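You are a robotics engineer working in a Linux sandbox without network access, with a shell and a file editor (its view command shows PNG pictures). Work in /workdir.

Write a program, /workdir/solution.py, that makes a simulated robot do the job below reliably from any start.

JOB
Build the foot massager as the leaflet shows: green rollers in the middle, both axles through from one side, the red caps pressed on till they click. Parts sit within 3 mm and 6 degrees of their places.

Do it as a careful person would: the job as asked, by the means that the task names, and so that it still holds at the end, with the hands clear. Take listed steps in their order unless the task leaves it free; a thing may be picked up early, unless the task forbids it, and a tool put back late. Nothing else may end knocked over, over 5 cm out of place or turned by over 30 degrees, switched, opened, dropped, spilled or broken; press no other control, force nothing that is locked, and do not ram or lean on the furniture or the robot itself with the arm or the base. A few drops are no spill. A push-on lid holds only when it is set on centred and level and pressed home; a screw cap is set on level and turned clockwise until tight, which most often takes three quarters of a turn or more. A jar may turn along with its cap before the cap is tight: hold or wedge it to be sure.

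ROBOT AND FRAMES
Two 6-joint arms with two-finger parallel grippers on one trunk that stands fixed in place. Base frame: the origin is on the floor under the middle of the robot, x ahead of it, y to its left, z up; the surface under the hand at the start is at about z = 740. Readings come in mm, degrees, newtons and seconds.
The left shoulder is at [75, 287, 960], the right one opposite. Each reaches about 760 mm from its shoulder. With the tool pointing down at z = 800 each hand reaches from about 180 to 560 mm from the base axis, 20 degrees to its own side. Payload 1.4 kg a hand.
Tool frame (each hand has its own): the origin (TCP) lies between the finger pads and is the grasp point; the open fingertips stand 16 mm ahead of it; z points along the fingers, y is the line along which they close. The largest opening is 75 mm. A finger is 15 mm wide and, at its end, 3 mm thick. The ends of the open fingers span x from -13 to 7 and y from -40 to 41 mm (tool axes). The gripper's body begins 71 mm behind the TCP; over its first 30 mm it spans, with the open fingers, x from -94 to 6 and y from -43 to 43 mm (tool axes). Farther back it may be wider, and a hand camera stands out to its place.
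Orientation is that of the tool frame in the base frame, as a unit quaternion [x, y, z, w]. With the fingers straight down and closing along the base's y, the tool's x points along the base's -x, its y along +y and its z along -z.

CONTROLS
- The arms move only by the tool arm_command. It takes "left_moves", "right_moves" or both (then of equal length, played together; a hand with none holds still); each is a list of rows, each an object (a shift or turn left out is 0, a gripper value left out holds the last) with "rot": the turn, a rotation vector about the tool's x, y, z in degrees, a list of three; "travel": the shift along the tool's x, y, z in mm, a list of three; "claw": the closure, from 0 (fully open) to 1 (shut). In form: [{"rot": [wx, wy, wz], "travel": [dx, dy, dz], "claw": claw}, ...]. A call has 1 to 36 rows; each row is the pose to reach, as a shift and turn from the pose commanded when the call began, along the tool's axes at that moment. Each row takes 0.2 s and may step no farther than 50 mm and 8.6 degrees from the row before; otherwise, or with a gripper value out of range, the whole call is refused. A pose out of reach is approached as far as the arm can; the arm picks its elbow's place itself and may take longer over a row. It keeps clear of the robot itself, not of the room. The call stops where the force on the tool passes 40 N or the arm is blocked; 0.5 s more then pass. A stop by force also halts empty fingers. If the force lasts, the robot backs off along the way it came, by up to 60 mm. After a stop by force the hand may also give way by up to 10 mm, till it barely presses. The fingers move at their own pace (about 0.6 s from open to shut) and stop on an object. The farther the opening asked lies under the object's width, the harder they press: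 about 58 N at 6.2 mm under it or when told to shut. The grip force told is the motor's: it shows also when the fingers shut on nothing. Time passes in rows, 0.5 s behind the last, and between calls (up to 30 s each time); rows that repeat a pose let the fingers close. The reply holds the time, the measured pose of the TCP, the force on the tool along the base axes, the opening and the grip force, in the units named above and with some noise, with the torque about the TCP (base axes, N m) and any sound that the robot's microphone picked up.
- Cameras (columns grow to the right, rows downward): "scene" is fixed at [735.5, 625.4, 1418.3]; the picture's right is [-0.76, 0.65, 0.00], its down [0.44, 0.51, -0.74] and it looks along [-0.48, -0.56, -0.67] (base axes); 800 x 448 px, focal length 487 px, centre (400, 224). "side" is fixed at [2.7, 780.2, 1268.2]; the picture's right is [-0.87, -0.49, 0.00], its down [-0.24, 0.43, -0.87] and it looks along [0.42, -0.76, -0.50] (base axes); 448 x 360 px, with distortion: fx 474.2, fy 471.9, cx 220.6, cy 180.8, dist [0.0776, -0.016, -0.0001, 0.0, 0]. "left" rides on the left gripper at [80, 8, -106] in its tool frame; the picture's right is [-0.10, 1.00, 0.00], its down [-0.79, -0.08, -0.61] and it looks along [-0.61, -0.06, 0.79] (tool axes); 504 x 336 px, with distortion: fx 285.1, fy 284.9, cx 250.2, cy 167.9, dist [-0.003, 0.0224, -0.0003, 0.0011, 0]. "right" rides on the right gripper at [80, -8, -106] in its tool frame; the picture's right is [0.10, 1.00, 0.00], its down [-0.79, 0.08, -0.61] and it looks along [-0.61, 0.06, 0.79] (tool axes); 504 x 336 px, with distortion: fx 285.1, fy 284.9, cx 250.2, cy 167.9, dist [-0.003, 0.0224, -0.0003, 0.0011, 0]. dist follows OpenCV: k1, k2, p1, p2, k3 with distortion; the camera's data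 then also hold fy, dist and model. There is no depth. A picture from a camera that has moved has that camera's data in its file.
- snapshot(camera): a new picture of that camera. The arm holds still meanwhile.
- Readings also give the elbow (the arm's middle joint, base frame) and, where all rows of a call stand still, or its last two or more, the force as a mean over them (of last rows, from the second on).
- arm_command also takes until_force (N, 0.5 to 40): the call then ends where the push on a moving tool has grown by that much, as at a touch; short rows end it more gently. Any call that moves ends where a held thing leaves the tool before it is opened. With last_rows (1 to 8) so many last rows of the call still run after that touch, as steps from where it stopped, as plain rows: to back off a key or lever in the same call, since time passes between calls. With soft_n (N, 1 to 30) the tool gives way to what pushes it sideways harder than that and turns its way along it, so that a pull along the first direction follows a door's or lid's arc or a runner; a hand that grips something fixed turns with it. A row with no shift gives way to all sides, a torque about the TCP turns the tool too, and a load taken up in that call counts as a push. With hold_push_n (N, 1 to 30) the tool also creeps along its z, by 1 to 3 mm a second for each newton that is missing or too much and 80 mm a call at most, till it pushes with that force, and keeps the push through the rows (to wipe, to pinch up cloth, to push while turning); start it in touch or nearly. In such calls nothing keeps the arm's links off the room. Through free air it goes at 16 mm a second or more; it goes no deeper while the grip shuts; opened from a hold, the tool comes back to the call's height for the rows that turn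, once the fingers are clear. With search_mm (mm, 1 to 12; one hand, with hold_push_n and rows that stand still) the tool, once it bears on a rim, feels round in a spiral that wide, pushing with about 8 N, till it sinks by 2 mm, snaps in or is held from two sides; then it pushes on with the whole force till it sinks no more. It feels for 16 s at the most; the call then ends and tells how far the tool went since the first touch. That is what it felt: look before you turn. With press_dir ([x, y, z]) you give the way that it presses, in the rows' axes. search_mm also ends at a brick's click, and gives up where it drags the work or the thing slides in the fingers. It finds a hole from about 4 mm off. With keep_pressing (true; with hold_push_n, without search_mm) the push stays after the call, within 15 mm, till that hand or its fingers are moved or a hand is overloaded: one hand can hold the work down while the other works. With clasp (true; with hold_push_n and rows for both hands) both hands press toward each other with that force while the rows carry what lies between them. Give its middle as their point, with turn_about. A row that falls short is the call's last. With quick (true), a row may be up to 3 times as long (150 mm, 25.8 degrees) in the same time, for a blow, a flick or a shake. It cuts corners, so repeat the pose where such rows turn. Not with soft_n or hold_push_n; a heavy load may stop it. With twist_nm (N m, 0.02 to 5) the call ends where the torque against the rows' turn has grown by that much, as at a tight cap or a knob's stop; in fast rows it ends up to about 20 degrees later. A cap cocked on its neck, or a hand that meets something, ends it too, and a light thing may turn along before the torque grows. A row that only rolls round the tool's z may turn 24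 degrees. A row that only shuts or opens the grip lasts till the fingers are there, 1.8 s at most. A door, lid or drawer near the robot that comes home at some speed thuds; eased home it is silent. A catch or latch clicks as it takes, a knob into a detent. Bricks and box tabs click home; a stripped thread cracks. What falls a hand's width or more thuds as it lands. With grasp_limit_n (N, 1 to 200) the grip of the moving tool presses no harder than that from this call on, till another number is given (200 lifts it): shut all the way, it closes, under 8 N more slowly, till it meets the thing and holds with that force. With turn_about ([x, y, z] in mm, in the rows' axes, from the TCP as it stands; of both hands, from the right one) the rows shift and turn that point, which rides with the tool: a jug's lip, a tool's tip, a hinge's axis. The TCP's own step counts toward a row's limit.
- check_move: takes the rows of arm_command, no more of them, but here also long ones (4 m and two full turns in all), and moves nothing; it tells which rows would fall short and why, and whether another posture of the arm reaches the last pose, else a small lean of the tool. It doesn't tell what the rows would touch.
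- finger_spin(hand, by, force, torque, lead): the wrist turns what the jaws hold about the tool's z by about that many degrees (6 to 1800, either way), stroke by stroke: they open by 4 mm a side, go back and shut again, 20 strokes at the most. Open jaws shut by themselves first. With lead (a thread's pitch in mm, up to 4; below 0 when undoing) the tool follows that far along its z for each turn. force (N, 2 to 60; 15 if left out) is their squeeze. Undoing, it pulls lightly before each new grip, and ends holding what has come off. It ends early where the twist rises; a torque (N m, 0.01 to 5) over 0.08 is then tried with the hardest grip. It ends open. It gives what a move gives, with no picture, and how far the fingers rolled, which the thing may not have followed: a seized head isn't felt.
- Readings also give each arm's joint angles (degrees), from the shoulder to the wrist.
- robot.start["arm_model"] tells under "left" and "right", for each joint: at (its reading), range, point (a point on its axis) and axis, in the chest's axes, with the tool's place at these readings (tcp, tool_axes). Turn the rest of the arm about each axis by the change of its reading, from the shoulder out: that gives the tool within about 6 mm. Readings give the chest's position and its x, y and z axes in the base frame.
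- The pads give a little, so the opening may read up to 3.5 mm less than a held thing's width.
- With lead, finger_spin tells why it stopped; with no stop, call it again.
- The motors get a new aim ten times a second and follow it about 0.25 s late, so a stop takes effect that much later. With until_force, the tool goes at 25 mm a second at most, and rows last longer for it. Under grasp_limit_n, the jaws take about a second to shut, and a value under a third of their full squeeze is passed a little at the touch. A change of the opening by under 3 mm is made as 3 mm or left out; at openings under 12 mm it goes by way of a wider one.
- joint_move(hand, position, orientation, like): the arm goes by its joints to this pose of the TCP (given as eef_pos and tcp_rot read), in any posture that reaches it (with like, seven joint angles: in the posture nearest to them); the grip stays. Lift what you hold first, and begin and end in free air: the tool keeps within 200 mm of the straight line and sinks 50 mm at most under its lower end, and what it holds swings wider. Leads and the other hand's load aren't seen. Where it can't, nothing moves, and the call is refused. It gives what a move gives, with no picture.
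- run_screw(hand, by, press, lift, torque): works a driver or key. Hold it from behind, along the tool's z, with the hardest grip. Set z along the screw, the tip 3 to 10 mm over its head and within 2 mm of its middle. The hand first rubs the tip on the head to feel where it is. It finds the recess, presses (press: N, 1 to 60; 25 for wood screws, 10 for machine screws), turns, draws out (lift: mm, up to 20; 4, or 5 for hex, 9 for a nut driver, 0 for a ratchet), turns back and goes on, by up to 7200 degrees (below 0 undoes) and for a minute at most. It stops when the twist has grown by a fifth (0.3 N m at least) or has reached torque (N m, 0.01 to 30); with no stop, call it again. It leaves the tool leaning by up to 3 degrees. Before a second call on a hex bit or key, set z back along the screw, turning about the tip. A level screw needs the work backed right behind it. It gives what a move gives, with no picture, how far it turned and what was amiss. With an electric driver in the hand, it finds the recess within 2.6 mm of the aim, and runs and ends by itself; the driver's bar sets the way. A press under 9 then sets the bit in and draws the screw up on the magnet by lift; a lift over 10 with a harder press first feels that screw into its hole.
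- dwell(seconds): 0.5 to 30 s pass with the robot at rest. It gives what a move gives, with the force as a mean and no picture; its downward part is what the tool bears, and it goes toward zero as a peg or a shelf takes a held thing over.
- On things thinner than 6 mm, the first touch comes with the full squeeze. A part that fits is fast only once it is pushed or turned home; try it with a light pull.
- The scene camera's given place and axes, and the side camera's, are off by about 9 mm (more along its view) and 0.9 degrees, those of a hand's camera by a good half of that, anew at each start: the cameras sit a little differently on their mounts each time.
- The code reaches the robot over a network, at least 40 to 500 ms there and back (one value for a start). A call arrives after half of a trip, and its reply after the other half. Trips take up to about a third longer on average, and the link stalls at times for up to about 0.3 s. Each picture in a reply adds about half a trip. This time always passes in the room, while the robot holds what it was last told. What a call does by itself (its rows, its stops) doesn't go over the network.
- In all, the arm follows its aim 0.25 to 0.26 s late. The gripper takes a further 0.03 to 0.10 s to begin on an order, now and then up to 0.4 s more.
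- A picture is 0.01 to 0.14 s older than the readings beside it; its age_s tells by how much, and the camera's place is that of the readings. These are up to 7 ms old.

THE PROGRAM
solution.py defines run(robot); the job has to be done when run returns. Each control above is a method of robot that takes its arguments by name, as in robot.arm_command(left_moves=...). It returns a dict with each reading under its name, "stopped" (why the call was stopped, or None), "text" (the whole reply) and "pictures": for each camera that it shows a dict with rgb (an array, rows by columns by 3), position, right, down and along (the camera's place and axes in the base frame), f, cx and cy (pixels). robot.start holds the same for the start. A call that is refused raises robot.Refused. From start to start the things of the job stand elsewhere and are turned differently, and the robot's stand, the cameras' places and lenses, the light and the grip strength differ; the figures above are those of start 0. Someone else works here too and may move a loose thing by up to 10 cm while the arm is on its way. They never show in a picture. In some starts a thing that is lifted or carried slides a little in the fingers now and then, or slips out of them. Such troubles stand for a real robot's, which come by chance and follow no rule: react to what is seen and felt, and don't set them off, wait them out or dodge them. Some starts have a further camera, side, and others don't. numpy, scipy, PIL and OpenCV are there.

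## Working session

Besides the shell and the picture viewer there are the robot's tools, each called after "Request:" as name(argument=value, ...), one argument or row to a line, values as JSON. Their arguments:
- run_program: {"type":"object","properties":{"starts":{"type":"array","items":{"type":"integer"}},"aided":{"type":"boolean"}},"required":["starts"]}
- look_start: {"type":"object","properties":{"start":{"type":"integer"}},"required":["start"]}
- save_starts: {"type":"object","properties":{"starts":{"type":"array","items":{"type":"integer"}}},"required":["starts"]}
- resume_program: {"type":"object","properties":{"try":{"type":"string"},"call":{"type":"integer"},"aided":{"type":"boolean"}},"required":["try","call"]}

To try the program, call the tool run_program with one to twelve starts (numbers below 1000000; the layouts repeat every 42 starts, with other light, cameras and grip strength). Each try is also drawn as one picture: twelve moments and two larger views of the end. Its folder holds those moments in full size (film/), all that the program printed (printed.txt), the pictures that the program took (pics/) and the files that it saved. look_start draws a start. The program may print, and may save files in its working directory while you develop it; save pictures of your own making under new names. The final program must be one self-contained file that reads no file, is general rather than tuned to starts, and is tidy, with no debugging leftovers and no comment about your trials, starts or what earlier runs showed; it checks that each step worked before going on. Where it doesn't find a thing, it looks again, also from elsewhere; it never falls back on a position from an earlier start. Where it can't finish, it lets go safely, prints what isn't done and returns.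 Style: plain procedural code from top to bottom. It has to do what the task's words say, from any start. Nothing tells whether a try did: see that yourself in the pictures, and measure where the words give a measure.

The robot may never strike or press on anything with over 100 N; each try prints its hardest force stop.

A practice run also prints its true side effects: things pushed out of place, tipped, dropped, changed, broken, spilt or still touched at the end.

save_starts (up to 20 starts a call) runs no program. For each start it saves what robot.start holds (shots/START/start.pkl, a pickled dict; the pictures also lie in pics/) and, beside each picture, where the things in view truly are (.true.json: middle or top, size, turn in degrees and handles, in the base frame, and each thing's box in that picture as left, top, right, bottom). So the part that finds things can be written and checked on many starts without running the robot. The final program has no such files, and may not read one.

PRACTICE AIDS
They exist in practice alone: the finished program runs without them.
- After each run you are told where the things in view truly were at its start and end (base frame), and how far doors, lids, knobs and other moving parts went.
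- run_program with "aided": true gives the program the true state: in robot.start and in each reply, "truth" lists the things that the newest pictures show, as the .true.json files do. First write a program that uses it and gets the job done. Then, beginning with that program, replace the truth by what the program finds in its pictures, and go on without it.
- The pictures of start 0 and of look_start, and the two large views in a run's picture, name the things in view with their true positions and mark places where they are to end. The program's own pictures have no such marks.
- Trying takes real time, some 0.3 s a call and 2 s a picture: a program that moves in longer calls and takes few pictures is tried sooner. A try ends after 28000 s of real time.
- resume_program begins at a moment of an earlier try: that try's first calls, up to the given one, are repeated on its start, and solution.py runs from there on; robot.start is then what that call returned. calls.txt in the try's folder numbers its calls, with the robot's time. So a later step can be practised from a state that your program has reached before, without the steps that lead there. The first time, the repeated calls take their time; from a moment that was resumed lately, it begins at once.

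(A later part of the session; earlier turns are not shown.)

```bash
cd /workdir; ./lg | grep -v "look [lr].* 0 0 0 1" | grep -v "  seated" | sed 's/frame \[[^]]*\]//' | cut -c1-170
```

```text
/workdir/runs/023_start0/
[455 729s] close look cap 83 0.99 2 [-0.2 -7.4 -0.2 -0.  -0.1 -0. ]
[455 729s]    hollow 67.922714 67.922714
[464 740s]    settle right [1.9 2.6 1.6 3.3 1.3 0.4]
[465 741s] shut right 21.10
[465 741s] grasped [ 0.5  0.8  0.2 -0.1 -0.1  0.1]
[469 748s] frame seen right 116 0.90 [ 0.8  0.4  1.2  0.3  0.2 -0.1]
[469 748s]    look left 0 12 0 1
[473 756s] frame seen left 100 0.82 [-0.1  0.1  0.1 -0.5  0.1  0. ]
[473 756s] frame seen left 98 0.88 [ 0.7 -0.6 -0.8  0.2 -0.4 -0.1]
[473 756s] held seen 0 2 16 1.00 1 [ 1.  -0.5  1.1 -0.  -0.1  0. ]
[473 756s] held seen 4 2 16 1.00 1 [ 0.9 -0.8  1.1  0.   3.6  0. ]
[473 756s] held seen -4 2 16 1.00 1 [ 1.1 -0.2  1.  -0.  -3.7  0.1]
[473 756s] held seen 8 2 15 1.00 1 [ 0.8 -1.   1.1 -0.   7.2 -0. ]
[473 756s] held seen -8 2 15 1.00 1 [ 1.2  0.1  0.8 -0.  -7.3  0.1]
[473 756s] held seen 12 2 16 1.00 1 [ 0.7 -1.3  1.1 -0.  10.9 -0.1]
[473 756s] held seen -12 2 15 0.94 1 [  1.2   0.4   0.6  -0.  -11.1   0.1]
[473 756s] held seen 17 2 16 1.00 1 [ 0.6 -1.5  0.8 -0.  16.  -0. ]
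[473 756s] held seen -17 2 13 0.87 1 [  1.4   0.7   0.4  -0.  -16.1   0.1]
[473 756s] held seen 22 2 5 0.33 0 [-4.9 -0.  -1.8  0.  22.   0. ]
[473 756s] held seen 28 2 0 0.00 0 [-6.3  0.  -1.9 -0.  28.   0. ]
[473 756s] held seen 34 2 0 0.00 0 [-7.8  0.  -1.9 -0.  34.   0. ]
[473 756s] TRUTH  254.0 stee[ -1.8 -33.8  35. ] stee[-2.1 32.7 35. ] axle[116.3  33.4  65. ]
[475 759s] frame seen left 135 0.94 [-0.6 -1.2 -0.   0.1 -0.2 -0.1]
[475 759s] head 40 1.00 [-1.2  0.  -0.  -0.  -0.   0. ]
[477 762s]    settle left [1.7 0.4]
[479 764s]    settle left [4.7 1.5]
[482 768s]    settle left [1.7 0.8]
[483 769s] shut left 20.70
[485 772s]    settle right [1.2 0.8]
[487 773s] cap on 17 True [ 0.9  1.2  0.2 -0.1 -0.1  0. ]  254.0 stee[ -2.  -32.8  35. ] stee[-1.1 33.  36. ] axle[104.2  32.   35. ]
[489 774s] cap on 13 True [ 0.5  0.4  0.1 -0.1 -0.1  0.1]  254.0 stee[ -2.  -32.8  35. ] stee[-1.1 33.  36. ] axle[99.8 32.8 35. ]
[491 775s] cap on 9 True [ 0.4 -0.4  0.9  0.  -0.   0. ]  254.0 stee[ -2.  -32.8  35. ] stee[-1.4 33.9 36. ] axle[96.7 32.9 35. ]
[492 776s] squeeze 4 True [ 1.2 -0.3  0.4  0.1 -0.1 -0.1] [-3.1  0.2  1.7  0.1  0.7  0.2] 0.00 [-0.4, 2.8, 0.0] [-0.1, -2.4, -2.2]
[493 776s]         254.0 stee[ -2.  -32.8  35. ] stee[-1.4 33.9 36. ] axle[93.5 33.1 36. ]
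[494 778s] squeeze 6 True [ 3.4 -1.7  0.6  0.1 -0.1 -0.4] [-5.9 -0.5  2.2  0.5  0.6  0.6] 4.11 [0.6, 5.3, 0.8] [-2.2, -3.8, -2.8]
[495 778s]         253.0 stee[ -2.4 -33.2  35. ] stee[-2.7 32.6 36. ] axle[87.8 34.2 37. ]
[496 779s] squeeze 8 True [ 4.2 -1.2  0.8  0.2 -0.1 -0.4] [-6.9 -0.4  2.1  0.3  0.1  0.2] 9.19 [4.3, 5.6, 0.0] [-4.1, -7.5, -1.5]
[497 779s]         253.0 stee[ -2.4 -33.2  35. ] stee[-3.  33.6 36. ] axle[87.8 34.2 37. ]
[498 780s] squeeze 10 True [ 4.6 -1.1  0.5  0.2 -0.  -0.4] [-7.2  0.3  2.1  0.1 -0.7 -0.1] 11.05 [1.9, 8.9, -0.4] [-4.9, -9.9, -0.9]
[499 780s]         253.0 stee[ -2.4 -33.2  35. ] stee[-3.  33.6 36. ] axle[87.8 34.2 36. ]89
[500 782s] squeeze 12 True [ 5.4 -1.1  0.2  0.3  0.1 -0.4] [-7.7  0.1  1.9  0.4 -0.9 -0.1] 11.91 [0.4, 11.7, 0.0] [-1.8, -7.6, -2.0]
[501 782s]         253.0 stee[ -2.4 -33.2  35. ] stee[-3.  33.6 36. ] axle[87.8 34.2 36. ]88
[502 783s] squeeze 14 True [ 5.8 -1.  -0.1  0.3  0.2 -0.4] [-8.1  0.4  1.9  0.4 -0.9 -0.2] 13.37 [3.4, 12.7, 0.0] [-4.2, -9.7, 0.2]
[503 783s]         253.0 stee[ -2.4 -33.2  35. ] stee[-3.  33.6 36. ] axle[87.8 34.2 36. ]88
[504 784s] squeeze 16 True [ 6.1 -1.1  0.2  0.3  0.2 -0.5] [-8.5  0.7  2.2  0.5 -0.8 -0.2] 14.06 [2.1, 13.5, -0.6] [-5.2, -11.7, 0.5]
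[505 784s]         253.0 stee[ -2.4 -33.2  35. ] stee[-3.  33.6 36. ] axle[87.8 34.2 36. ]88
[506 785s] squeeze 18 True [ 6.8 -0.7  0.1  0.4  0.3 -0.4] [-9.1  0.8  2.4  0.4 -0.7 -0.1] 14.80 [2.8, 15.8, 0.1] [-7.7, -14.1, 0.4]
[507 785s]         253.0 stee[ -2.4 -33.2  35. ] stee[-3.  33.6 36. ] axle[87.8 34.2 36. ]88
[508 787s] TEXT ['heard: snap']
[508 787s] squeeze 20 True [ 7.2 -0.6 -0.3  0.5  0.5 -0.5] [-10.4   1.3   2.4   0.4  -0.5  -0.2] 16.08 [5.0, 16.7, -0.8] [-8.1, -15.7, 1.0]
[509 787s]         253.0 stee[ -2.4 -33.2  35. ] stee[-3.  33.6 36. ] axle[86.9 33.9 36. ]89
[510 788s] squeeze 22 True [ 7.6 -0.3 -1.2  0.4  0.8 -0.3] [-11.    1.3   3.    0.4  -0.5  -0.2] 17.76 [4.6, 18.5, -0.2] [-8.2, -18.7, 0.4]
[511 788s]         253.0 stee[ -2.4 -33.2  35. ] stee[-3.  33.6 36. ] axle[86.9 33.9 36. ]89
[512 789s] squeeze 24 True [ 7.9  0.2 -0.8  0.5  0.7 -0.4] [-11.6   1.7   2.9   0.1  -0.7  -0.2] 18.78 [8.1, 17.9, -1.2] [-8.7, -22.5, 1.9]
[513 789s]         253.0 stee[ -2.4 -33.2  35. ] stee[-3.  33.6 36. ] axle[86.9 33.9 36. ]88
[514 790s] squeeze 26 True [ 8.3  0.  -1.2  0.6  0.9 -0.4] [-12.    1.8   2.7   0.1  -0.6  -0.3] 19.67 [5.1, 19.4, 0.5] [-9.2, -22.9, 2.5]
[515 790s]         253.0 stee[ -2.4 -33.2  35. ] stee[-3.  33.6 36. ] axle[86.9 33.9 36. ]88
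[516 792s] squeeze 28 True [ 9.2  0.4 -1.2  0.6  0.8 -0.4] [-12.5   2.    2.8   0.1  -0.6  -0.3] 20.59 [6.7, 21.8, 1.4] [-10.1, -25.2, 3.2]
[517 792s]         253.0 stee[ -2.4 -33.2  35. ] stee[-3.  33.6 36. ] axle[86.9 33.9 36. ]88
[518 793s] squeeze 30 True [ 9.6  0.3 -1.   0.7  0.8 -0.5] [-13.    1.8   2.9   0.2  -0.5  -0.3] 21.87 [7.9, 23.1, 0.4] [-8.5, -27.5, 3.9]
[519 793s]         253.0 stee[ -2.4 -33.2  35. ] stee[-3.  33.6 36. ] axle[86.9 33.9 36. ]88
[520 794s] squeeze 32 True [10.2  0.9 -0.2  0.8  0.7 -0.4] [-13.4   1.9   3.    0.2  -0.5  -0.3] 22.81 [10.6, 24.2, 0.0] [-11.4, -29.5, 3.4]
[521 794s]         253.0 stee[ -2.4 -33.2  35. ] stee[-3.  33.6 36. ] axle[86.9 33.9 36. ]89
[522 796s] TEXT ['heard: pop', 'stops so far: 1', 'stopped in row 2 (left hand): the arm was blocked (hand on something outside); the commanded pose is now the measured o
[522 796s] HALT stopped in row 2 (left hand): the arm was blocked (hand on something outside); the commanded pose is now the measured one []
[522 796s] squeeze 34 False [ 3.4 -3.8 -9.3  0.4  2.8 -0.9] [-6.  -1.1  0.1 -0.3 -2.9 -0.4] 23.80 [1.2, 2.2, 2.0] [-0.6, 0.0, -1.0]
[523 796s]         253.0 stee[ -2.4 -33.2  35. ] stee[-3.  33.6 35. ] axle[87.8 34.2 36. ]88
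[524 798s] TEXT ['stops so far: 1']
[525 798s] clicked False  253.0 stee[ -2.4 -33.2  35. ] stee[-3.  33.6 35. ] axle[87.8 34.2 36. ]88
[526 800s] TEXT ['stops so far: 1']
[527 801s] TEXT ['stops so far: 1']
[528 802s] TEXT ['stops so far: 1']
[529 803s] TEXT ['stops so far: 1']
[530 804s] TEXT ['stops so far: 1']
[531 806s] TEXT ['stops so far: 1']
[531 806s] Traceback (most recent call last):
  File "solution.py", line 1823, in run
    step(); say("TRUTH", truth_local()); checkpoint(name)
  File "solution.py", line 1809, in <lambda>
    yield f"cap{row}", lambda: press_cap(row)
  File "solution.py", line 1703, in press_cap
    raise Mishap("the cap hasn't clicked")
<run_path>.Mishap: the cap hasn't clicked

[531 806s] real 172.50
```

```bash
cd /workdir; ls; wc -l src/*.py dev/main.py dev/devkit.py; cat src/j_steps.py
```

```text
build.py
dev
lg
pics
runs
shots
solution.py
src
start0
tab.py
v
  211 src/a_geom.py
   80 src/b_shapes.py
  234 src/c_vision.py
   71 src/d_calibration.py
  249 src/e_motion.py
  155 src/f_survey.py
  112 src/g_parts.py
  194 src/h_frame.py
  133 src/i_handling.py
  269 src/j_steps.py
   38 dev/main.py
   79 dev/devkit.py
 1825 total
# ---------------------------------------------------------------- the rollers

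def along_frame(sign):
    return yaw_of(world["frame"]) + (0 if sign > 0 else 180)


def seated(kinds, row=None):
    return [part for part in world["parts"]
            if part["kind"] in kinds and "seat" in part and row in (None, np.sign(part["seat"][1, 3]))]


def see_rollers():
    """Measure the seated rollers along their axis. Gives those that aren't in their cradles."""
    arms["right"]["claw"] = 0.0
    view = see_frame("right", yaw_of(world["frame"]) + 90)
    dump("seated", [view])  #D
    rollers, strays = seated(ROLLERS), []
    for part in rollers:
        part["seat"][0, 3] = np.clip(part["seat"][0, 3], -ROLLER_LENGTH, ROLLER_LENGTH)
    for part in rollers:
        found = fit_part([view], place_of(part), part["kind"], [4, 2, 0.5, 0.01, 0.5, 3], things(part)[1:])
        offset = to_step(inv(place_of(part)) @ found["place"])
        if found["sure"] and abs(offset[1]) < 3.5 and abs(offset[5]) < 8:
            part["seat"] = part["seat"] @ shift(x=offset[0])
        else:
            strays.append(part)
        say("   seated", part["kind"], part["seat"][:2, 3], found["agree"], found["share"], offset, "STRAY" if strays and strays[-1] is part else "")  #D
    show(view, things()[:1] + [(place_of(p), SHAPES[p["kind"]]) for p in world["parts"] if "seat" in p], "seated")  #D
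    return strays


def over_frame(hand, spot):
    """Bring the hand to a pose that depends on the frame's place, and see from there that the frame is there."""
    for _ in range(3):
        travel(hand, spot())
        view = snap(hand)
        if not take_in_frame(view):
            see_frame(hand)
        elif miss(hand, spot()) < 12:
            return view
    raise Mishap("the frame isn't where it was")


def lay_roller(kind, row, side):
    """Lower a roller into its cradle. An outer one comes down clear of its cheek and is then pushed up to it."""
    hand = WORKER[kind]
    fetch(kind)
    held = arms[hand]["held"]
    x = side * (OUTER_SEAT - 4) if side else np.mean([part["seat"][0, 3] for part in seated(["brown"], row)])
    lean = lean_at(hand, [shift(z=z) @ seat(kind, row, x) for z in (50, 5)], inv(held["grip"]), ROLLER_GAP, things())

    def spot(dx=0, z=50):
        return world["frame"] @ shift(z=z) @ seat(kind, row, x + dx) @ turn(x=lean) @ inv(held["grip"])

    sight_held(hand, [over_frame(hand, spot)])
    touched_frame()
    for dx in (0, -3 * side, -6 * side) if side else (0, 2.5, -2.5, 5, -5):
        settle(hand, spot(dx, 49), 0.8, focus(loose=tool(hand)[2, :3]))
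        if creep(hand, spot(dx, 4), 7, 3):
            break
        check_hold(hand)
        move(hand, spot(dx, 49), touching=True)
    else:
        raise Mishap("the roller meets something on its way down")
    if side:
        creep(hand, spot(9 * side, 0), 6)
    settle(hand, spot(9 * side if side else dx, -0.5), 1.2, tries=2)
    check_hold(hand)
    say("laid", lean, dx, apply(inv(world["frame"]), held_place(hand)[:3, 3]))  #D
    release(hand, ROLLER_GAP, spot()[:3, :3] @ held["grip"][:3, 2] * 45)
    world["parts"].append(dict(kind=kind, seat=seat(kind, row, side * OUTER_SEAT)))


def shift_roller(part, distance):
    """Slide a seated roller along the frame's x."""
    hand, hold = "right", HOLD[part["kind"]]
    lean = lean_at(hand, [shift(x, 0, z) @ part["seat"] for x, z in ((0, 45), (0, 2), (distance / 2, 2))],
                   hold, ROLLER_GAP, things(part))

    def spot(z=45):
        return world["frame"] @ part["seat"] @ turn(x=lean) @ shift(z=z) @ hold

    set_gap(hand, ROLLER_GAP)
    over_frame(hand, spot)
    settle(hand, spot(), 1.0, focus(loose=tool(hand)[2, :3]))
    touched_frame()
    if creep(hand, spot(0), 12):
        settle(hand, spot(0), 1.0, tries=4)
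        if shut(hand, 2 * ROLLER_RADIUS):
            goal = shift(*world["frame"][:3, 0] * distance) @ tool(hand)
            creep(hand, goal, 5)
            settle(hand, goal, 0.7, tries=3)
            say("shifted", part["kind"], distance, to_step(inv(world["frame"]) @ tool(hand) @ inv(goal) @ world["frame"]))  #D
            part["seat"] = shift(x=distance) @ part["seat"]
    release(hand, ROLLER_GAP, (spot() - spot(0))[:3, 3])


def space_rollers(rows=ROWS):
    """Push the brown rollers up to the cheeks and set the green ones midway."""
    for _ in range(6):
        if see_rollers():
            raise Mishap("a roller is out of its cradle")
        jobs = []
        for part in sorted((part for row in rows for part in seated(ROLLERS, row)), key=lambda part: part["kind"]):
            x = part["seat"][0, 3]
            if part["kind"] == "brown" and abs(x) < OUTER_SEAT - 1:
                jobs.append((part, np.sign(x) * (OUTER_SEAT + 4) - x))
            elif part["kind"] == "green" and abs(x) > 1.6:
                jobs.append((part, -x))
        if not jobs:
            return
        for job in jobs:
            shift_roller(*job)
        say("TRUTH", truth_local())  #D
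    raise Mishap("the rollers don't stay evenly spaced")


# ---------------------------------------------------------------- the axles

AXLE_STAGES = (-157, -140, -100, -58, -18, 2)     # each ends just past a place where the tip may catch
AXLE_TILTS = ((0, 0), (0.8, 0), (0, 0.9), (0, -0.9), (-0.8, 0))


def sight_from_other(hand, target, distance, viewpoints):
    """Measure with the other hand's camera how the part in this hand lies to the frame."""
    views = [look(OTHER[hand], apply(world["frame"], target), yaw_of(world["frame"]) + heading, tilt, distance, 30)
             for heading, tilt in viewpoints]
    views = [view for view in views if view and take_in_frame(view)]
    if not views:
        raise Mishap("the frame is out of sight")
    sight_held(hand, views)


def push_axle(row):
    """Push an axle through a row, with the right camera watching that the frame isn't pushed along."""
    hand = "left"
    fetch("axle")
    held = arms[hand]["held"]
    tilt = turn(0, *AXLE_TILTS[world["failures"] % len(AXLE_TILTS)])
    lean = lean_at(hand, [seat("axle", row, x) for x in (-AXLE_TRAVEL, 5)], HOLD["axle"])

    def spot(x, z=0):
        return (world["frame"] @ shift(z=z) @ seat("axle", row, -SHAFT_LENGTH) @ tilt @ shift(x=SHAFT_LENGTH + x)
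                @ turn(x=lean) @ inv(held["grip"]))

    park("right")
    travel(hand, raised(hand, spot(-AXLE_TRAVEL)))
    sight_from_other(hand, (-80, 0, 45), 310, [(115, 45)])
    weights = focus(apply(held["grip"], [(0, 0, 0), (SHAFT_LENGTH, 0, 0)]), held["grip"][:3, 0])
    travel(hand, spot(-AXLE_TRAVEL))
    settle(hand, spot(8 - AXLE_TRAVEL), 1.2, weights)
    sight_from_other(hand, (-80, 0, 30), 310, [(105, 45), (140, 10)])
    spare = line(hand, arms[hand]["q"], spot(5), 70)
    view = look("right", apply(world["frame"], (0, 0, 25)), yaw_of(world["frame"]) + 160, 30, 320, 28, spare)
    before = fit_frame(view, world["frame"]) if view else dict(score=0)
    if not before["score"] or gap_between(before["place"], world["frame"])[0] > 6:
        raise Mishap("the frame isn't where it was")
    settle(hand, spot(10 - AXLE_TRAVEL), 1.0, weights)
    for x in AXLE_STAGES:
        done = creep(hand, spot(x), 8, 4, weights) and settle(hand, spot(x), 2, weights, 3)
        view = snap("right")
        seen = fit_frame(view, before["place"])
        moved = to_step(inv(before["place"]) @ seen["place"])
        say("axle in", x, done, seen["agree"], seen["share"], moved, to_step(inv(spot(x) @ held["grip"]) @ held_place(hand)))  #D
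        show(view, [(seen["place"], FRAME), (held_place(hand), SHAPES["axle"])], "in")  #D
        check_hold(hand)
        if x < 0 and (not done or not seen["score"] or moved[0] > 3.5):
            say("TRUTH", truth_local())  #D
            touched_frame(world["frame"] @ flat(*moved[:2], 0, moved[5]))
            creep(hand, spot(-AXLE_TRAVEL), 15, 8, weights)
            raise Mishap("the axle has caught on its way")
    touched_frame(world["frame"] @ flat(*moved[:2], 0, moved[5]))
    release(hand, OPENING["axle"], spot(0)[:3, :3] @ held["grip"][:3, :3] @ (-8, 0, 30))
    world["parts"].append(dict(kind="axle", seat=seat("axle", row)))


# ---------------------------------------------------------------- the caps

def strain(hand, point, force):
    """Degrees by which the joints give way when the hand pushes with this force at a point."""
    arm = arms[hand]
    _, axes, points = chain(hand, arm["q"] + arm["zero"], arm["base"])
    return force @ jacobian(axes, points, point)[:3] / RAD / 1000 / STIFFNESS


def squeeze(point, way):
    """Press the hands together along a line, harder and harder, and tell whether something clicked.

    The joints are commanded as much further as they give way, so that the hands keep their poses.
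    """
    poses = {hand: tool(hand) for hand in HANDS}
    extra = {hand: np.zeros(6) for hand in HANDS}
    world["heard"] = ""
    for force in range(4, 48, 2):
        closed = sum(SIDE[hand] * (tool(hand) - poses[hand])[:3, 3] @ way for hand in HANDS)
        aims = {}
        for hand, share in zip(HANDS, (0.35, -0.65)):
            q = line(hand, arms[hand]["q"], shift(*way * closed * share) @ poses[hand], 50)[-1]
            extra[hand] = np.clip(extra[hand] + 0.3 * (q - arms[hand]["q"]), -3, 3)
            aims[hand] = [q + arms[hand]["droop"] + extra[hand] + strain(hand, point, SIDE[hand] * force * way)]
        done = command(aims, hold=1)
        say("squeeze", force, done, *[to_step(inv(world["frame"]) @ tool(h) @ inv(poses[h]) @ shift(*point) @ pose(world["frame"][:3, :3])) - np.r_[apply(inv(world["frame"]), point), 0, 0, 0] for h in HANDS], closed, world["robot"].last["left_force"], world["robot"].last["right_force"])  #D
        if DEBUG_SQUEEZE: snap("right"); say("      ", truth_local("axle"))  #D
        if not done or "click" in world["heard"]:
            break
    command({hand: list(np.linspace(arm["aim"], arm["q"] + arm["droop"], 9)[1:]) for hand, arm in arms.items()}, 1)
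    return "click" in world["heard"]


def back_axle(row):
    """Take the head of a seated axle with the left hand. Gives the way back from it."""
    hand = "left"
    part, = seated(["axle"], row)
    lean = lean_at(hand, [shift(z=z) @ part["seat"] for z in (0, 45)], BACKING, OPENING["axle"], things()[:1])

    def spot(x=-25, z=45):
        return place_of(part) @ turn(x=lean) @ shift(x, 0, z) @ BACKING

    arms[hand]["claw"] = 1 - OPENING["axle"] / 75
    view = over_frame(hand, spot)
    found = fit_part([view], place_of(part), "axle", [4, 0.5, 0.5, 0.01, 0.1, 0.1], things(part))
    out = to_step(inv(place_of(part)) @ found["place"])[0] if found["sure"] else 0
    say("head", found["agree"], found["share"], to_step(inv(place_of(part)) @ found["place"]))  #D
    show(view, [(world["frame"], FRAME), (found["place"], SHAPES["axle"])], "head", gripper_of(view) + things(part))  #D
    out = min(out + 1.5, 0)
    move(hand, spot(out - 4, 24))
    settle(hand, spot(out - 4, 24), 1.5)
    touched_frame()
    if creep(hand, spot(out, 0), 9):
        settle(hand, spot(out, 0), 1.2, tries=4)
    back = (spot() - spot(0, 0))[:3, 3]
    if not shut(hand, 2 * KNOB):
        release(hand, OPENING["axle"], back)
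        raise Mishap("the fingers missed the axle's head")
    return back


def press_cap(row):
    """Press a cap on the tip of an axle, whose head the left hand holds against it."""
    hand = "right"
    fetch("cap")
    held = arms[hand]["held"]
    lean = lean_at(hand, [seat("cap", row, x) for x in (35, 0)], HOLD["cap"])

    def spot(x=30, z=32):
        return world["frame"] @ shift(z=z) @ seat("cap", row, x) @ turn(x=lean) @ inv(held["grip"])

    over_frame(hand, spot)
    sight_from_other(hand, (70, 15 * row, 45), 260, [(50, 40), (-15, 40)])
    say("TRUTH", truth_local("axle"))  #D
    back = back_axle(row)
    weights = focus(apply(held["grip"], [(0, 0, 0), (40, 0, 0)]), held["grip"][:3, 0])
    move(hand, spot(26, 0))
    settle(hand, spot(22, 0), 0.8, weights)
    for x in (17, 13, 9):
        done = creep(hand, spot(x, 0), 5, 2, weights)
        snap(hand); say("cap on", x, done, to_step(inv(spot(x, 0) @ held["grip"]) @ held_place(hand)), truth_local("axle"))  #D
    clicked = squeeze(held_place(hand)[:3, 3], world["frame"][:3, 0])
    snap(hand); say("clicked", clicked, truth_local("axle"))  #D
    touched_frame()
    if not clicked:
        creep(hand, shift(*world["frame"][:3, 0] * 35) @ tool(hand), 9, 8)
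        release("left", OPENING["axle"], back)
        raise Mishap("the cap hasn't clicked")
    release(hand, OPENING["cap"], (spot(15, 45) - spot(0, 0))[:3, 3])
    release("left", OPENING["axle"], back)
    world["parts"].append(dict(kind="cap", seat=seat("cap", row)))
```

```bash
cd /workdir; cat src/e_motion.py; cat dev/main.py; cat dev/devkit.py; cat build.py
```

```text
# ---------------------------------------------------------------- moving

FRICTION = np.array([0.43, 0.7, 0.5, 0.35, 0.38, 0.38])     # degrees by which a joint trails its command
STIFFNESS = np.array([1.3, 1.25, 1.25, 0.3, 0.3, 0.3])      # N m for each further degree
CLEAR_HEIGHT = TABLE_Z + 72                                 # above everything but the leaflet
ARM_MARGIN = 25


def command(aims, hold=0):
    """Play commanded joint angles, given per hand in lists of one length. False if cut short."""
    tracks = {hand: [arms[hand]["command"]] for hand in aims}
    for angles in zip(*aims.values()):
        legs = {hand: (tracks[hand][-1], forward(hand, q)) for hand, q in zip(aims, angles)}
        count = int(max(max(np.divide(gap_between(*leg), (45, 7))) for leg in legs.values())) + 1
        for hand, leg in legs.items():
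            tracks[hand] += [between(*leg, (i + 1) / count) for i in range(count)]
    tracks = {hand: track[1:] + track[-1:] * hold for hand, track in tracks.items()}
    while any(tracks.values()):
        steps = {hand: [to_step(inv(arms[hand]["command"]) @ goal) for goal in track[:36]]
                 for hand, track in tracks.items()}
        count = min(len(list(itertools.takewhile(lambda step: norm(step[3:]) < 120, each))) for each in steps.values())
        moves = {hand + "_moves": [dict(travel=step[:3].tolist(), rot=step[3:].tolist(), claw=arms[hand]["claw"])
                                   for step in each[:count]] for hand, each in steps.items()}
        reply = note(world["robot"].arm_command(**moves))
        world["heard"] += reply["text"]
        halted = reply["stopped"] or "out of reach" in reply["text"]
        if halted: say("HALT", reply["stopped"], [l for l in reply["text"].split("\n") if "reach" in l])  #D
        for hand in aims:
            arm = arms[hand]
            arm["aim"] = arm["q"] + arm["droop"] if halted else aims[hand][-1]
            arm["command"] = forward(hand, arm["aim"]) if halted else tracks[hand][count - 1]
            tracks[hand] = tracks[hand][count:]
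        if halted:
            return False
    return True


def led(hand, path):
    """Commands for a path of joint angles, each joint led by its friction."""
    arm = arms[hand]
    aims, way, passed = [], np.zeros(6), arm["q"].copy()
    for q in path:
        moving = abs(q - passed) > 0.08
        way[moving] = np.sign(q - passed)[moving]
        passed[moving] = q[moving]
        aims.append(q + arm["droop"] + FRICTION * way)
    return aims, way


def follow(hand, path, touching=False):
    """Go along a path of joint angles, and learn from a free move how far each joint droops."""
    arm = arms[hand]
    aims, way = led(hand, path)
    before = arm["q"]
    done = command({hand: aims}, hold=1)
    if done and not touching:
        short = path[-1] - arm["q"]
        arm["droop"] += 0.3 * np.clip(short, -1.5, 1.5) * (abs(arm["q"] - before) > 1)
    trace(hand, path, aims, way, before, touching)  #D
    return done


def eased(count):
    share = np.arange(1, count + 1) / count
    return share * share * (3 - 2 * share)


def line(hand, q, goal, pace):
    """Joint angles along a straight line from q to a pose, about pace mm apart."""
    start = tool(hand, q)
    path = []
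    for share in eased(int(max(np.divide(gap_between(start, goal), (pace, 4.5)))) + 2):
        q = joints_for(hand, between(start, goal, share), q)
        if q is None:
            raise Mishap("a place is out of reach")
        path.append(q)
    return path


def move(hand, goal, pace=10, touching=False):
    return follow(hand, line(hand, arms[hand]["q"], goal, pace), touching)


def focus(points=((0, 0, 0),), loose=(0, 0, 0)):
    """Weights that turn a step of the tool into errors in mm: of these points, but little along `loose`."""
    slack = (np.eye(3) - 0.75 * np.outer(loose, loose)) / np.sqrt(len(points))
    rows = [slack @ np.hstack([np.eye(3), -cross_matrix(point) * RAD]) for point in points]
    return np.vstack(rows + [0.4 * np.eye(6)[3:]])


def miss(hand, goal, weights=focus()):
    return norm(weights @ to_step(inv(tool(hand)) @ goal))


def nudged(hand, goal, weights=focus()):
    """The command for a pose close by.

    A joint that goes on keeps the lead that it has needed so far. The elbow moves in jerks, so the
    other joints make small corrections without it.
    """
    arm = arms[hand]
    step = line(hand, arm["q"], goal, 50)[-1] - arm["q"]
    if abs(step[2]) < 0.5:
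        now, axes, points = chain(hand, arm["q"] + arm["zero"])
        effect = weights @ np.kron(np.eye(2), now[:3, :3].T) @ jacobian(axes, points, now[:3, 3])
        step = np.insert(np.linalg.lstsq(np.delete(effect, 2, 1), effect @ step, rcond=None)[0], 2, 0)
    way = np.sign(step) * (abs(step) > 0.04)
    lead = arm["aim"] - arm["droop"] - arm["q"]
    lead = np.where(way == 0, np.clip(lead, -0.3 * FRICTION, 0.3 * FRICTION),
                    way * np.clip(way * lead, 0.7 * FRICTION, 1.3 * FRICTION + 0.1))
    return arm["q"] + step + arm["droop"] + lead


def nudge(hand, goal, weights=focus()):
    before = arms[hand]["q"]  #D
    done = command({hand: [nudged(hand, goal, weights)]}, hold=1)
    trace(hand, [joints_for(hand, goal, before)], [arms[hand]["aim"]], np.zeros(6), before, None)  #D
    return done


def settle(hand, goal, tolerance=1.0, weights=focus(), tries=8):
    """Correct what friction has left of a move, and tell whether the hand has come near enough."""
    errors = [miss(hand, goal, weights)]  #D
    for _ in range(tries):
        if miss(hand, goal, weights) < tolerance or not nudge(hand, goal, weights):
            break
        errors += [miss(hand, goal, weights)]  #D
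    say("   settle", hand, np.array(errors))  #D
    return miss(hand, goal, weights) < tolerance


def creep(hand, goal, step=8, lag=4, weights=focus()):
    """Go straight to a pose in short, corrected steps. False if something holds the hand up by lag mm."""
    start = tool(hand)
    count = int(gap_between(start, goal)[0] / step) + 1
    for i in range(count):
        place = between(start, goal, (i + 1) / count)
        if not nudge(hand, place, weights) or not settle(hand, place, lag, weights, 2):
            say("creep held up", i, count, tool(hand)[:3, 3] - place[:3, 3])  #D
            return False
    return True


def set_gap(hand, gap):
    arm = arms[hand]
    arm["claw"] = float(1 - gap / 75)
    note(world["robot"].arm_command(**{hand + "_moves": [dict(claw=arm["claw"])]}))


def swept(hand, gap=75):
    """Points on the hand and on what it holds, in the tool's frame."""
    held = arms[hand]["held"]
    if held is None:
        return hand_points(gap)
    return np.vstack([hand_points(gap)] + [apply(held["grip"], corners[::3]) for corners, _ in held["shape"]["solids"]])


def aloft(points, height=CLEAR_HEIGHT):
    return points[:, 2].min() >= height and clear_of_leaflet(points)


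def apart(hand, q, other=None):
    """The distance between the arms with this one at the joint angles q."""
    clouds = []
    for each, angles in ((hand, q), (OTHER[hand], arms[OTHER[hand]]["q"] if other is None else other)):
        now, _, joints = chain(each, angles + arms[each]["zero"], arms[each]["base"])
        bones = np.linspace(joints[2:5], [joints[3], joints[4], apply(now, (0, 0, -100))], 6).reshape(-1, 3)
        points = apply(now, hand_points(75))
        clouds.append(np.vstack([np.insert(bones, 3, 35, axis=1), np.insert(points, 3, 0, axis=1)]))
    first, second = clouds[0][:, None], clouds[1]
    return (norm(first[..., :3] - second[:, :3], axis=2) - first[..., 3] - second[:, 3]).min()


def raised(hand, place):
    """The pose above this one at which the hand is clear of the things on the table."""
    return shift(z=max(0.0, CLEAR_HEIGHT + 6 - apply(place, swept(hand))[:, 2].min())) @ place


def swing(hand, start, end):
    """Joint angles from start to end, the shoulder drawn back on the way as far as needed, or None."""
    points = swept(hand)
    shares = eased(int(max(abs(end - start).max() / 5, gap_between(tool(hand, start), tool(hand, end))[0] / 30)) + 2)
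    floor = min(CLEAR_HEIGHT, *(apply(tool(hand, q), points)[:, 2].min() for q in (start, end))) - 6
    margin = min(ARM_MARGIN, apart(hand, start) - 5)
    for back in range(0, 41, 5):
        path = [start + (end - start) * share - np.eye(6)[1] * back * np.sin(np.pi * share) for share in shares]
        if all(aloft(apply(tool(hand, q), points), floor) and apart(hand, q) > margin for q in path[1:-1]):
            return path
    return None


def route(hand, goal):
    """Joint angles that lead up, across and down to a pose, or None."""
    path = [arms[hand]["q"]]
    up, over = raised(hand, tool(hand)), raised(hand, goal)
    if gap_between(up, tool(hand))[0] > 8:
        path += line(hand, path[-1], up, 15)
    end = joints_for(hand, over)
    across = swing(hand, path[-1], end) if end is not None and apart(hand, end) > ARM_MARGIN else None
    if across is None:
        return None
    return path[1:] + across + (line(hand, end, goal, 12) if over[2, 3] > goal[2, 3] else [])


def travel(hand, goal):
    path = route(hand, goal)
    if path is None:
        raise Mishap("there is no free way for the " + hand + " hand")
    arms[hand]["parked"] = False
    if not follow(hand, path):
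        raise Mishap("the " + hand + " hand was stopped on its way")


def park(hand):
    if not arms[hand]["parked"]:
        travel(hand, shift(270, SIDE[hand] * 330, 920) @ downward())
        arms[hand]["parked"] = True


def bearing(hand, point):
    """The direction from a hand's shoulder to a point."""
    way = np.asarray(point)[:2] - arms[hand]["points"][0, :2]
    return np.arctan2(way[1], way[0]) / RAD


DETOURS = sorted(itertools.product((0, 20, -20, 45, -45), (0, 12, -12, 24, -24, 36), (0, 15, -15, 30, -30),
                                   (1, 0.85, 1.17)),
                 key=lambda d: np.square([d[0] / 15, d[1] / 12, d[2] / 12, (1 - d[3]) * 10]).sum())


def look(hand, target, heading, tilt, distance, off_axis=25, spare=()):
    """A picture of a point, seen at tilt from above toward heading or as nearly so as the arm can.

    The point is seen off_axis degrees from the fingers' direction; under 35 they cannot hide it.
    spare lists joint angles of the other arm for which room is to be left.
    """
    ray = np.array([-np.sin(off_axis * RAD), 0, np.cos(off_axis * RAD)])
    points = swept(hand)
    for swerve, tip, lean, scale in DETOURS:
        place = (shift(*target) @ downward(heading + swerve, tilt + tip - off_axis, lean)
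                 @ shift(*-(mount(hand)[:3, 3] + ray * distance * scale)))
        path = route(hand, place) if aloft(apply(place, points)) else None
        if path and all(apart(hand, path[-1], q) > ARM_MARGIN for q in spare):
            say("   look", hand, swerve, tip, lean, scale)  #D
            travel(hand, place)
            return snap(hand)
    return None


def stages():
    def first():
        survey("left"); survey("right")
        find_frame(world["views"]); map_table(25)
        study_frame("right", 5); study_frame("left", 5)
        map_table(0)
        for kind in SHAPES: register(world["views"], kind)
        say("parts", [(p["kind"], p["place"][:3, 3], round(yaw_of(p["place"]))) for p in world["parts"]])
    def second():
        place_frame()
        study_frame("left", 5); study_frame("right", 5)
        say("misfits", [round(s["misfit"]) for s in world["sightings"]], [arms[h]["zero"] for h in HANDS])
    yield "studied", first
    yield "placed", second
    for row in ROWS:
        for kind, x in (("brown", -1), ("brown", 1), ("green", 0)):
            yield f"{kind}{row}_{x:.0f}", lambda: (lay_roller(kind, row, x), see_rollers())
        yield f"axle{row}", lambda: push_axle(row)
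    for row in ROWS:
        yield f"cap{row}", lambda: press_cap(row)
    yield "spaced", space_rollers
def run(robot):
    robot = Spy(robot)
    world.update(robot=robot, sightings=[], stands=[], views=[], parts=[], heard="", failures=0)
    if RESUME: restore(RESUME); note(robot.start) if "left_eef_pos" in robot.start else None
    else:
        for hand in HANDS: set_up_arm(hand, robot.start)
        note(robot.start)
        world["views"] += [sight_fingers(prepare(hand, robot.start["pictures"][hand])) for hand in HANDS]
    skip = bool(RESUME)
    try:
        for name, step in stages():
            if skip: skip = not RESUME.endswith(f"state_{name}.pkl"); continue
            step(); say("TRUTH", truth_local()); checkpoint(name)
            if name == STOP: break
    except Exception:
        say(traceback.format_exc()); checkpoint("failed")
    say("real", time.time() - DEV["t0"])


# ======== development only
import pickle, time, os, sys, traceback
from PIL import Image
np.set_printoptions(precision=1, suppress=True, linewidth=200)
DEV = dict(n=0, trace=[], shown=0, t=0, truth={}, t0=time.time(), offline=False)
PAL = np.array([(0,0,0),(60,90,200),(128,128,128),(240,200,100),(130,60,20),(255,0,0),(0,200,0)], np.uint8)
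def say(*a):
    text = f"[{DEV['n']} {DEV['t']:.0f}s] " + " ".join(f"{x:.2f}" if isinstance(x, float) else str(x) for x in a)
    if DEV["offline"]: print(text); return
    with open("log.txt", "a") as f: f.write(text + "\n")
def trace(hand, path, aims, way, before, touching):
    DEV["trace"].append(dict(n=DEV["n"], hand=hand, goal=path[-1], aim=aims[-1], way=way, before=before, q=arms[hand]["q"], touching=touching, rows=len(path), droop=arms[hand]["droop"].copy()))
def draw(view, items=(), k=2, gamma=.8, blockers=None, lab=False):
    im = cv2.resize(PAL[view['label']] if lab else (255*(view['rgb'].clip(0,255)/255)**gamma).astype(np.uint8), None, fx=k, fy=k, interpolation=cv2.INTER_NEAREST if lab else cv2.INTER_CUBIC)
    for place, shape in items:
        P, N = outline(view, place, shape, gripper_of(view) if blockers is None else blockers); uv = pixels(view, apply(place, P))
        if len(uv) == 0: continue
        o = find_edges(view, uv, N, shape, 3)
        for u, x in zip(uv, o): cv2.circle(im, tuple(int(round(a)) for a in (u+.5)*k-.5), 1, (255,0,255) if np.isnan(x) else (0,255,255) if abs(x) < 2*shape['rough'] else (255,255,0), -1)
    return im
def show(view, items, name, blockers=None):
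    if DEV["offline"]: return
    Image.fromarray(draw(view, items, blockers=blockers)).save(f"o{DEV['n']:03d}_{name}.jpg", quality=88)
def checkpoint(name):
    keep = {k: v for k, v in world.items() if k != "robot"}
    def slim(v): return {k: (x if k not in ("rgb", "light") else x.astype(np.float16)) for k, x in v.items()}
    memo = {}
    def one(v, full):
        if id(v) not in memo: memo[id(v)] = slim(v) if full else {k: x for k, x in v.items() if k in ("hand", "q")}
        return memo[id(v)]
    keep["views"] = [one(v, name in ("survey", "studied")) for v in world["views"]]
    if name not in ("survey", "studied"): keep["views"] = []
    keep["sightings"] = [dict(s, view=one(s["view"], False)) for s in world["sightings"]]
    pickle.dump((arms, keep, DEV), open(f"state_{name}.pkl", "wb")); say("CHECKPOINT", name)
def dump(name, views, **more):
    if DEV["offline"]: return
    slim = [{k: (x if k not in ("rgb", "light") else x.astype(np.float16)) for k, x in v.items()} for v in views]
    keep = {k: v for k, v in world.items() if k in ("frame", "parts")}
    pickle.dump((arms, keep, slim, more, DEV["truth"][max(DEV["truth"])] if DEV["truth"] else None), open(f"d{DEV['n']:03d}_{name}.pkl", "wb"))
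def undump(path):
    A, W, V, more, T = pickle.load(open(path, "rb"))
    arms.clear(); arms.update(A); world.update(W); DEV["truth"] = {0: T} if T else {}
    for v in V:
        for k in ("rgb", "light"): v[k] = v[k].astype(np.float32)
    return V, more
def restore(path):
    A, W, D = pickle.load(open(path, "rb"))
    arms.clear(); arms.update(A); world.update(W); DEV.update({k: D[k] for k in ("n", "t", "truth")})
    for v in world["views"]:
        for k in ("rgb", "light"): v[k] = v[k].astype(np.float32)
class Spy:
    def __init__(self, robot): self.robot = robot; self.start = robot.start; self.Refused = robot.Refused; self.see(robot.start)
    def see(self, r):
        DEV["t"] = r.get("t", DEV["t"])
        if "left_force" in r: self.last = r
        if r.get("truth"): DEV["truth"][DEV["n"]] = r["truth"]
        if "text" in r and not DEV["offline"]: open("texts.txt", "a").write(f"--- {DEV['n']}\n" + r["text"] + "\n")
        odd = [l for l in r.get("text", "").split("\n") if l and not l.startswith(("t:", "left", "right", "chest"))]
        if odd and "t" in r and DEV["n"]: say("TEXT", odd)
        return r
    def __getattr__(self, name):
        def call(**k):
            r = getattr(self.robot, name)(**k); DEV["n"] += 1
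            return self.see(r)
        return call
def truth(name=""):
    if not DEV["truth"]: return []
    return [(t["name"][:6], t["centre"], t["yaw"], t["tilt"]) for t in DEV["truth"][max(DEV["truth"])] if name in t["name"]]
DEBUG_SQUEEZE = True
def truth_local(only=""):
    """true parts in the true frame's axes"""
    T = DEV["truth"][max(DEV["truth"])] if DEV["truth"] else []
    F = [t for t in T if "frame" in t["name"]]
    if not F: return "no frame"
    yaw = F[0]["yaw"] + (0 if np.sin(F[0]["yaw"] * RAD) < 0 else 180)
    f = flat(*F[0]["centre"][:2], TABLE_Z, yaw)
    return f"frame {F[0]['centre']} {yaw} " + " ".join(f"{t['name'][:4]}{apply(inv(f), t['centre'])}{t['tilt'] if t['tilt'] != 90 else ''}" for t in T if only in t["name"] and "frame" not in t["name"] and norm(apply(inv(f), t["centre"])[:2]) < 130)
"""build.py final | dev [extra.py]"""
import sys,glob,re
src=''.join(open(f).read() for f in sorted(glob.glob('/workdir/src/*.py')))
if sys.argv[1]=='final':
    src=''.join(l for l in src.splitlines(True) if not l.rstrip().endswith('#D')).rstrip()+'\n'
else:
    src+=open('/workdir/dev/devkit.py').read()
    opt=dict(a.split('=') for a in sys.argv[2:])
    src+=f"RESUME={opt.get('resume') and glob.glob('/workdir/runs/'+opt['resume'].replace(':','*/state_')+'.pkl')[0]!r}\nSTOP={opt.get('stop')!r}\n"
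    if opt.get('resume'):
        import pickle;f=glob.glob('/workdir/runs/'+opt['resume'].replace(':','*/state_')+'.pkl')[0];print(f,'call',pickle.load(open(f,'rb'))[2]['n'])
    src+=open('/workdir/dev/'+opt.get('main','main.py')).read()
compile(src,'solution.py','exec')
open('/workdir/solution.py','w').write(src)
print(len(src.splitlines()),'lines')
```

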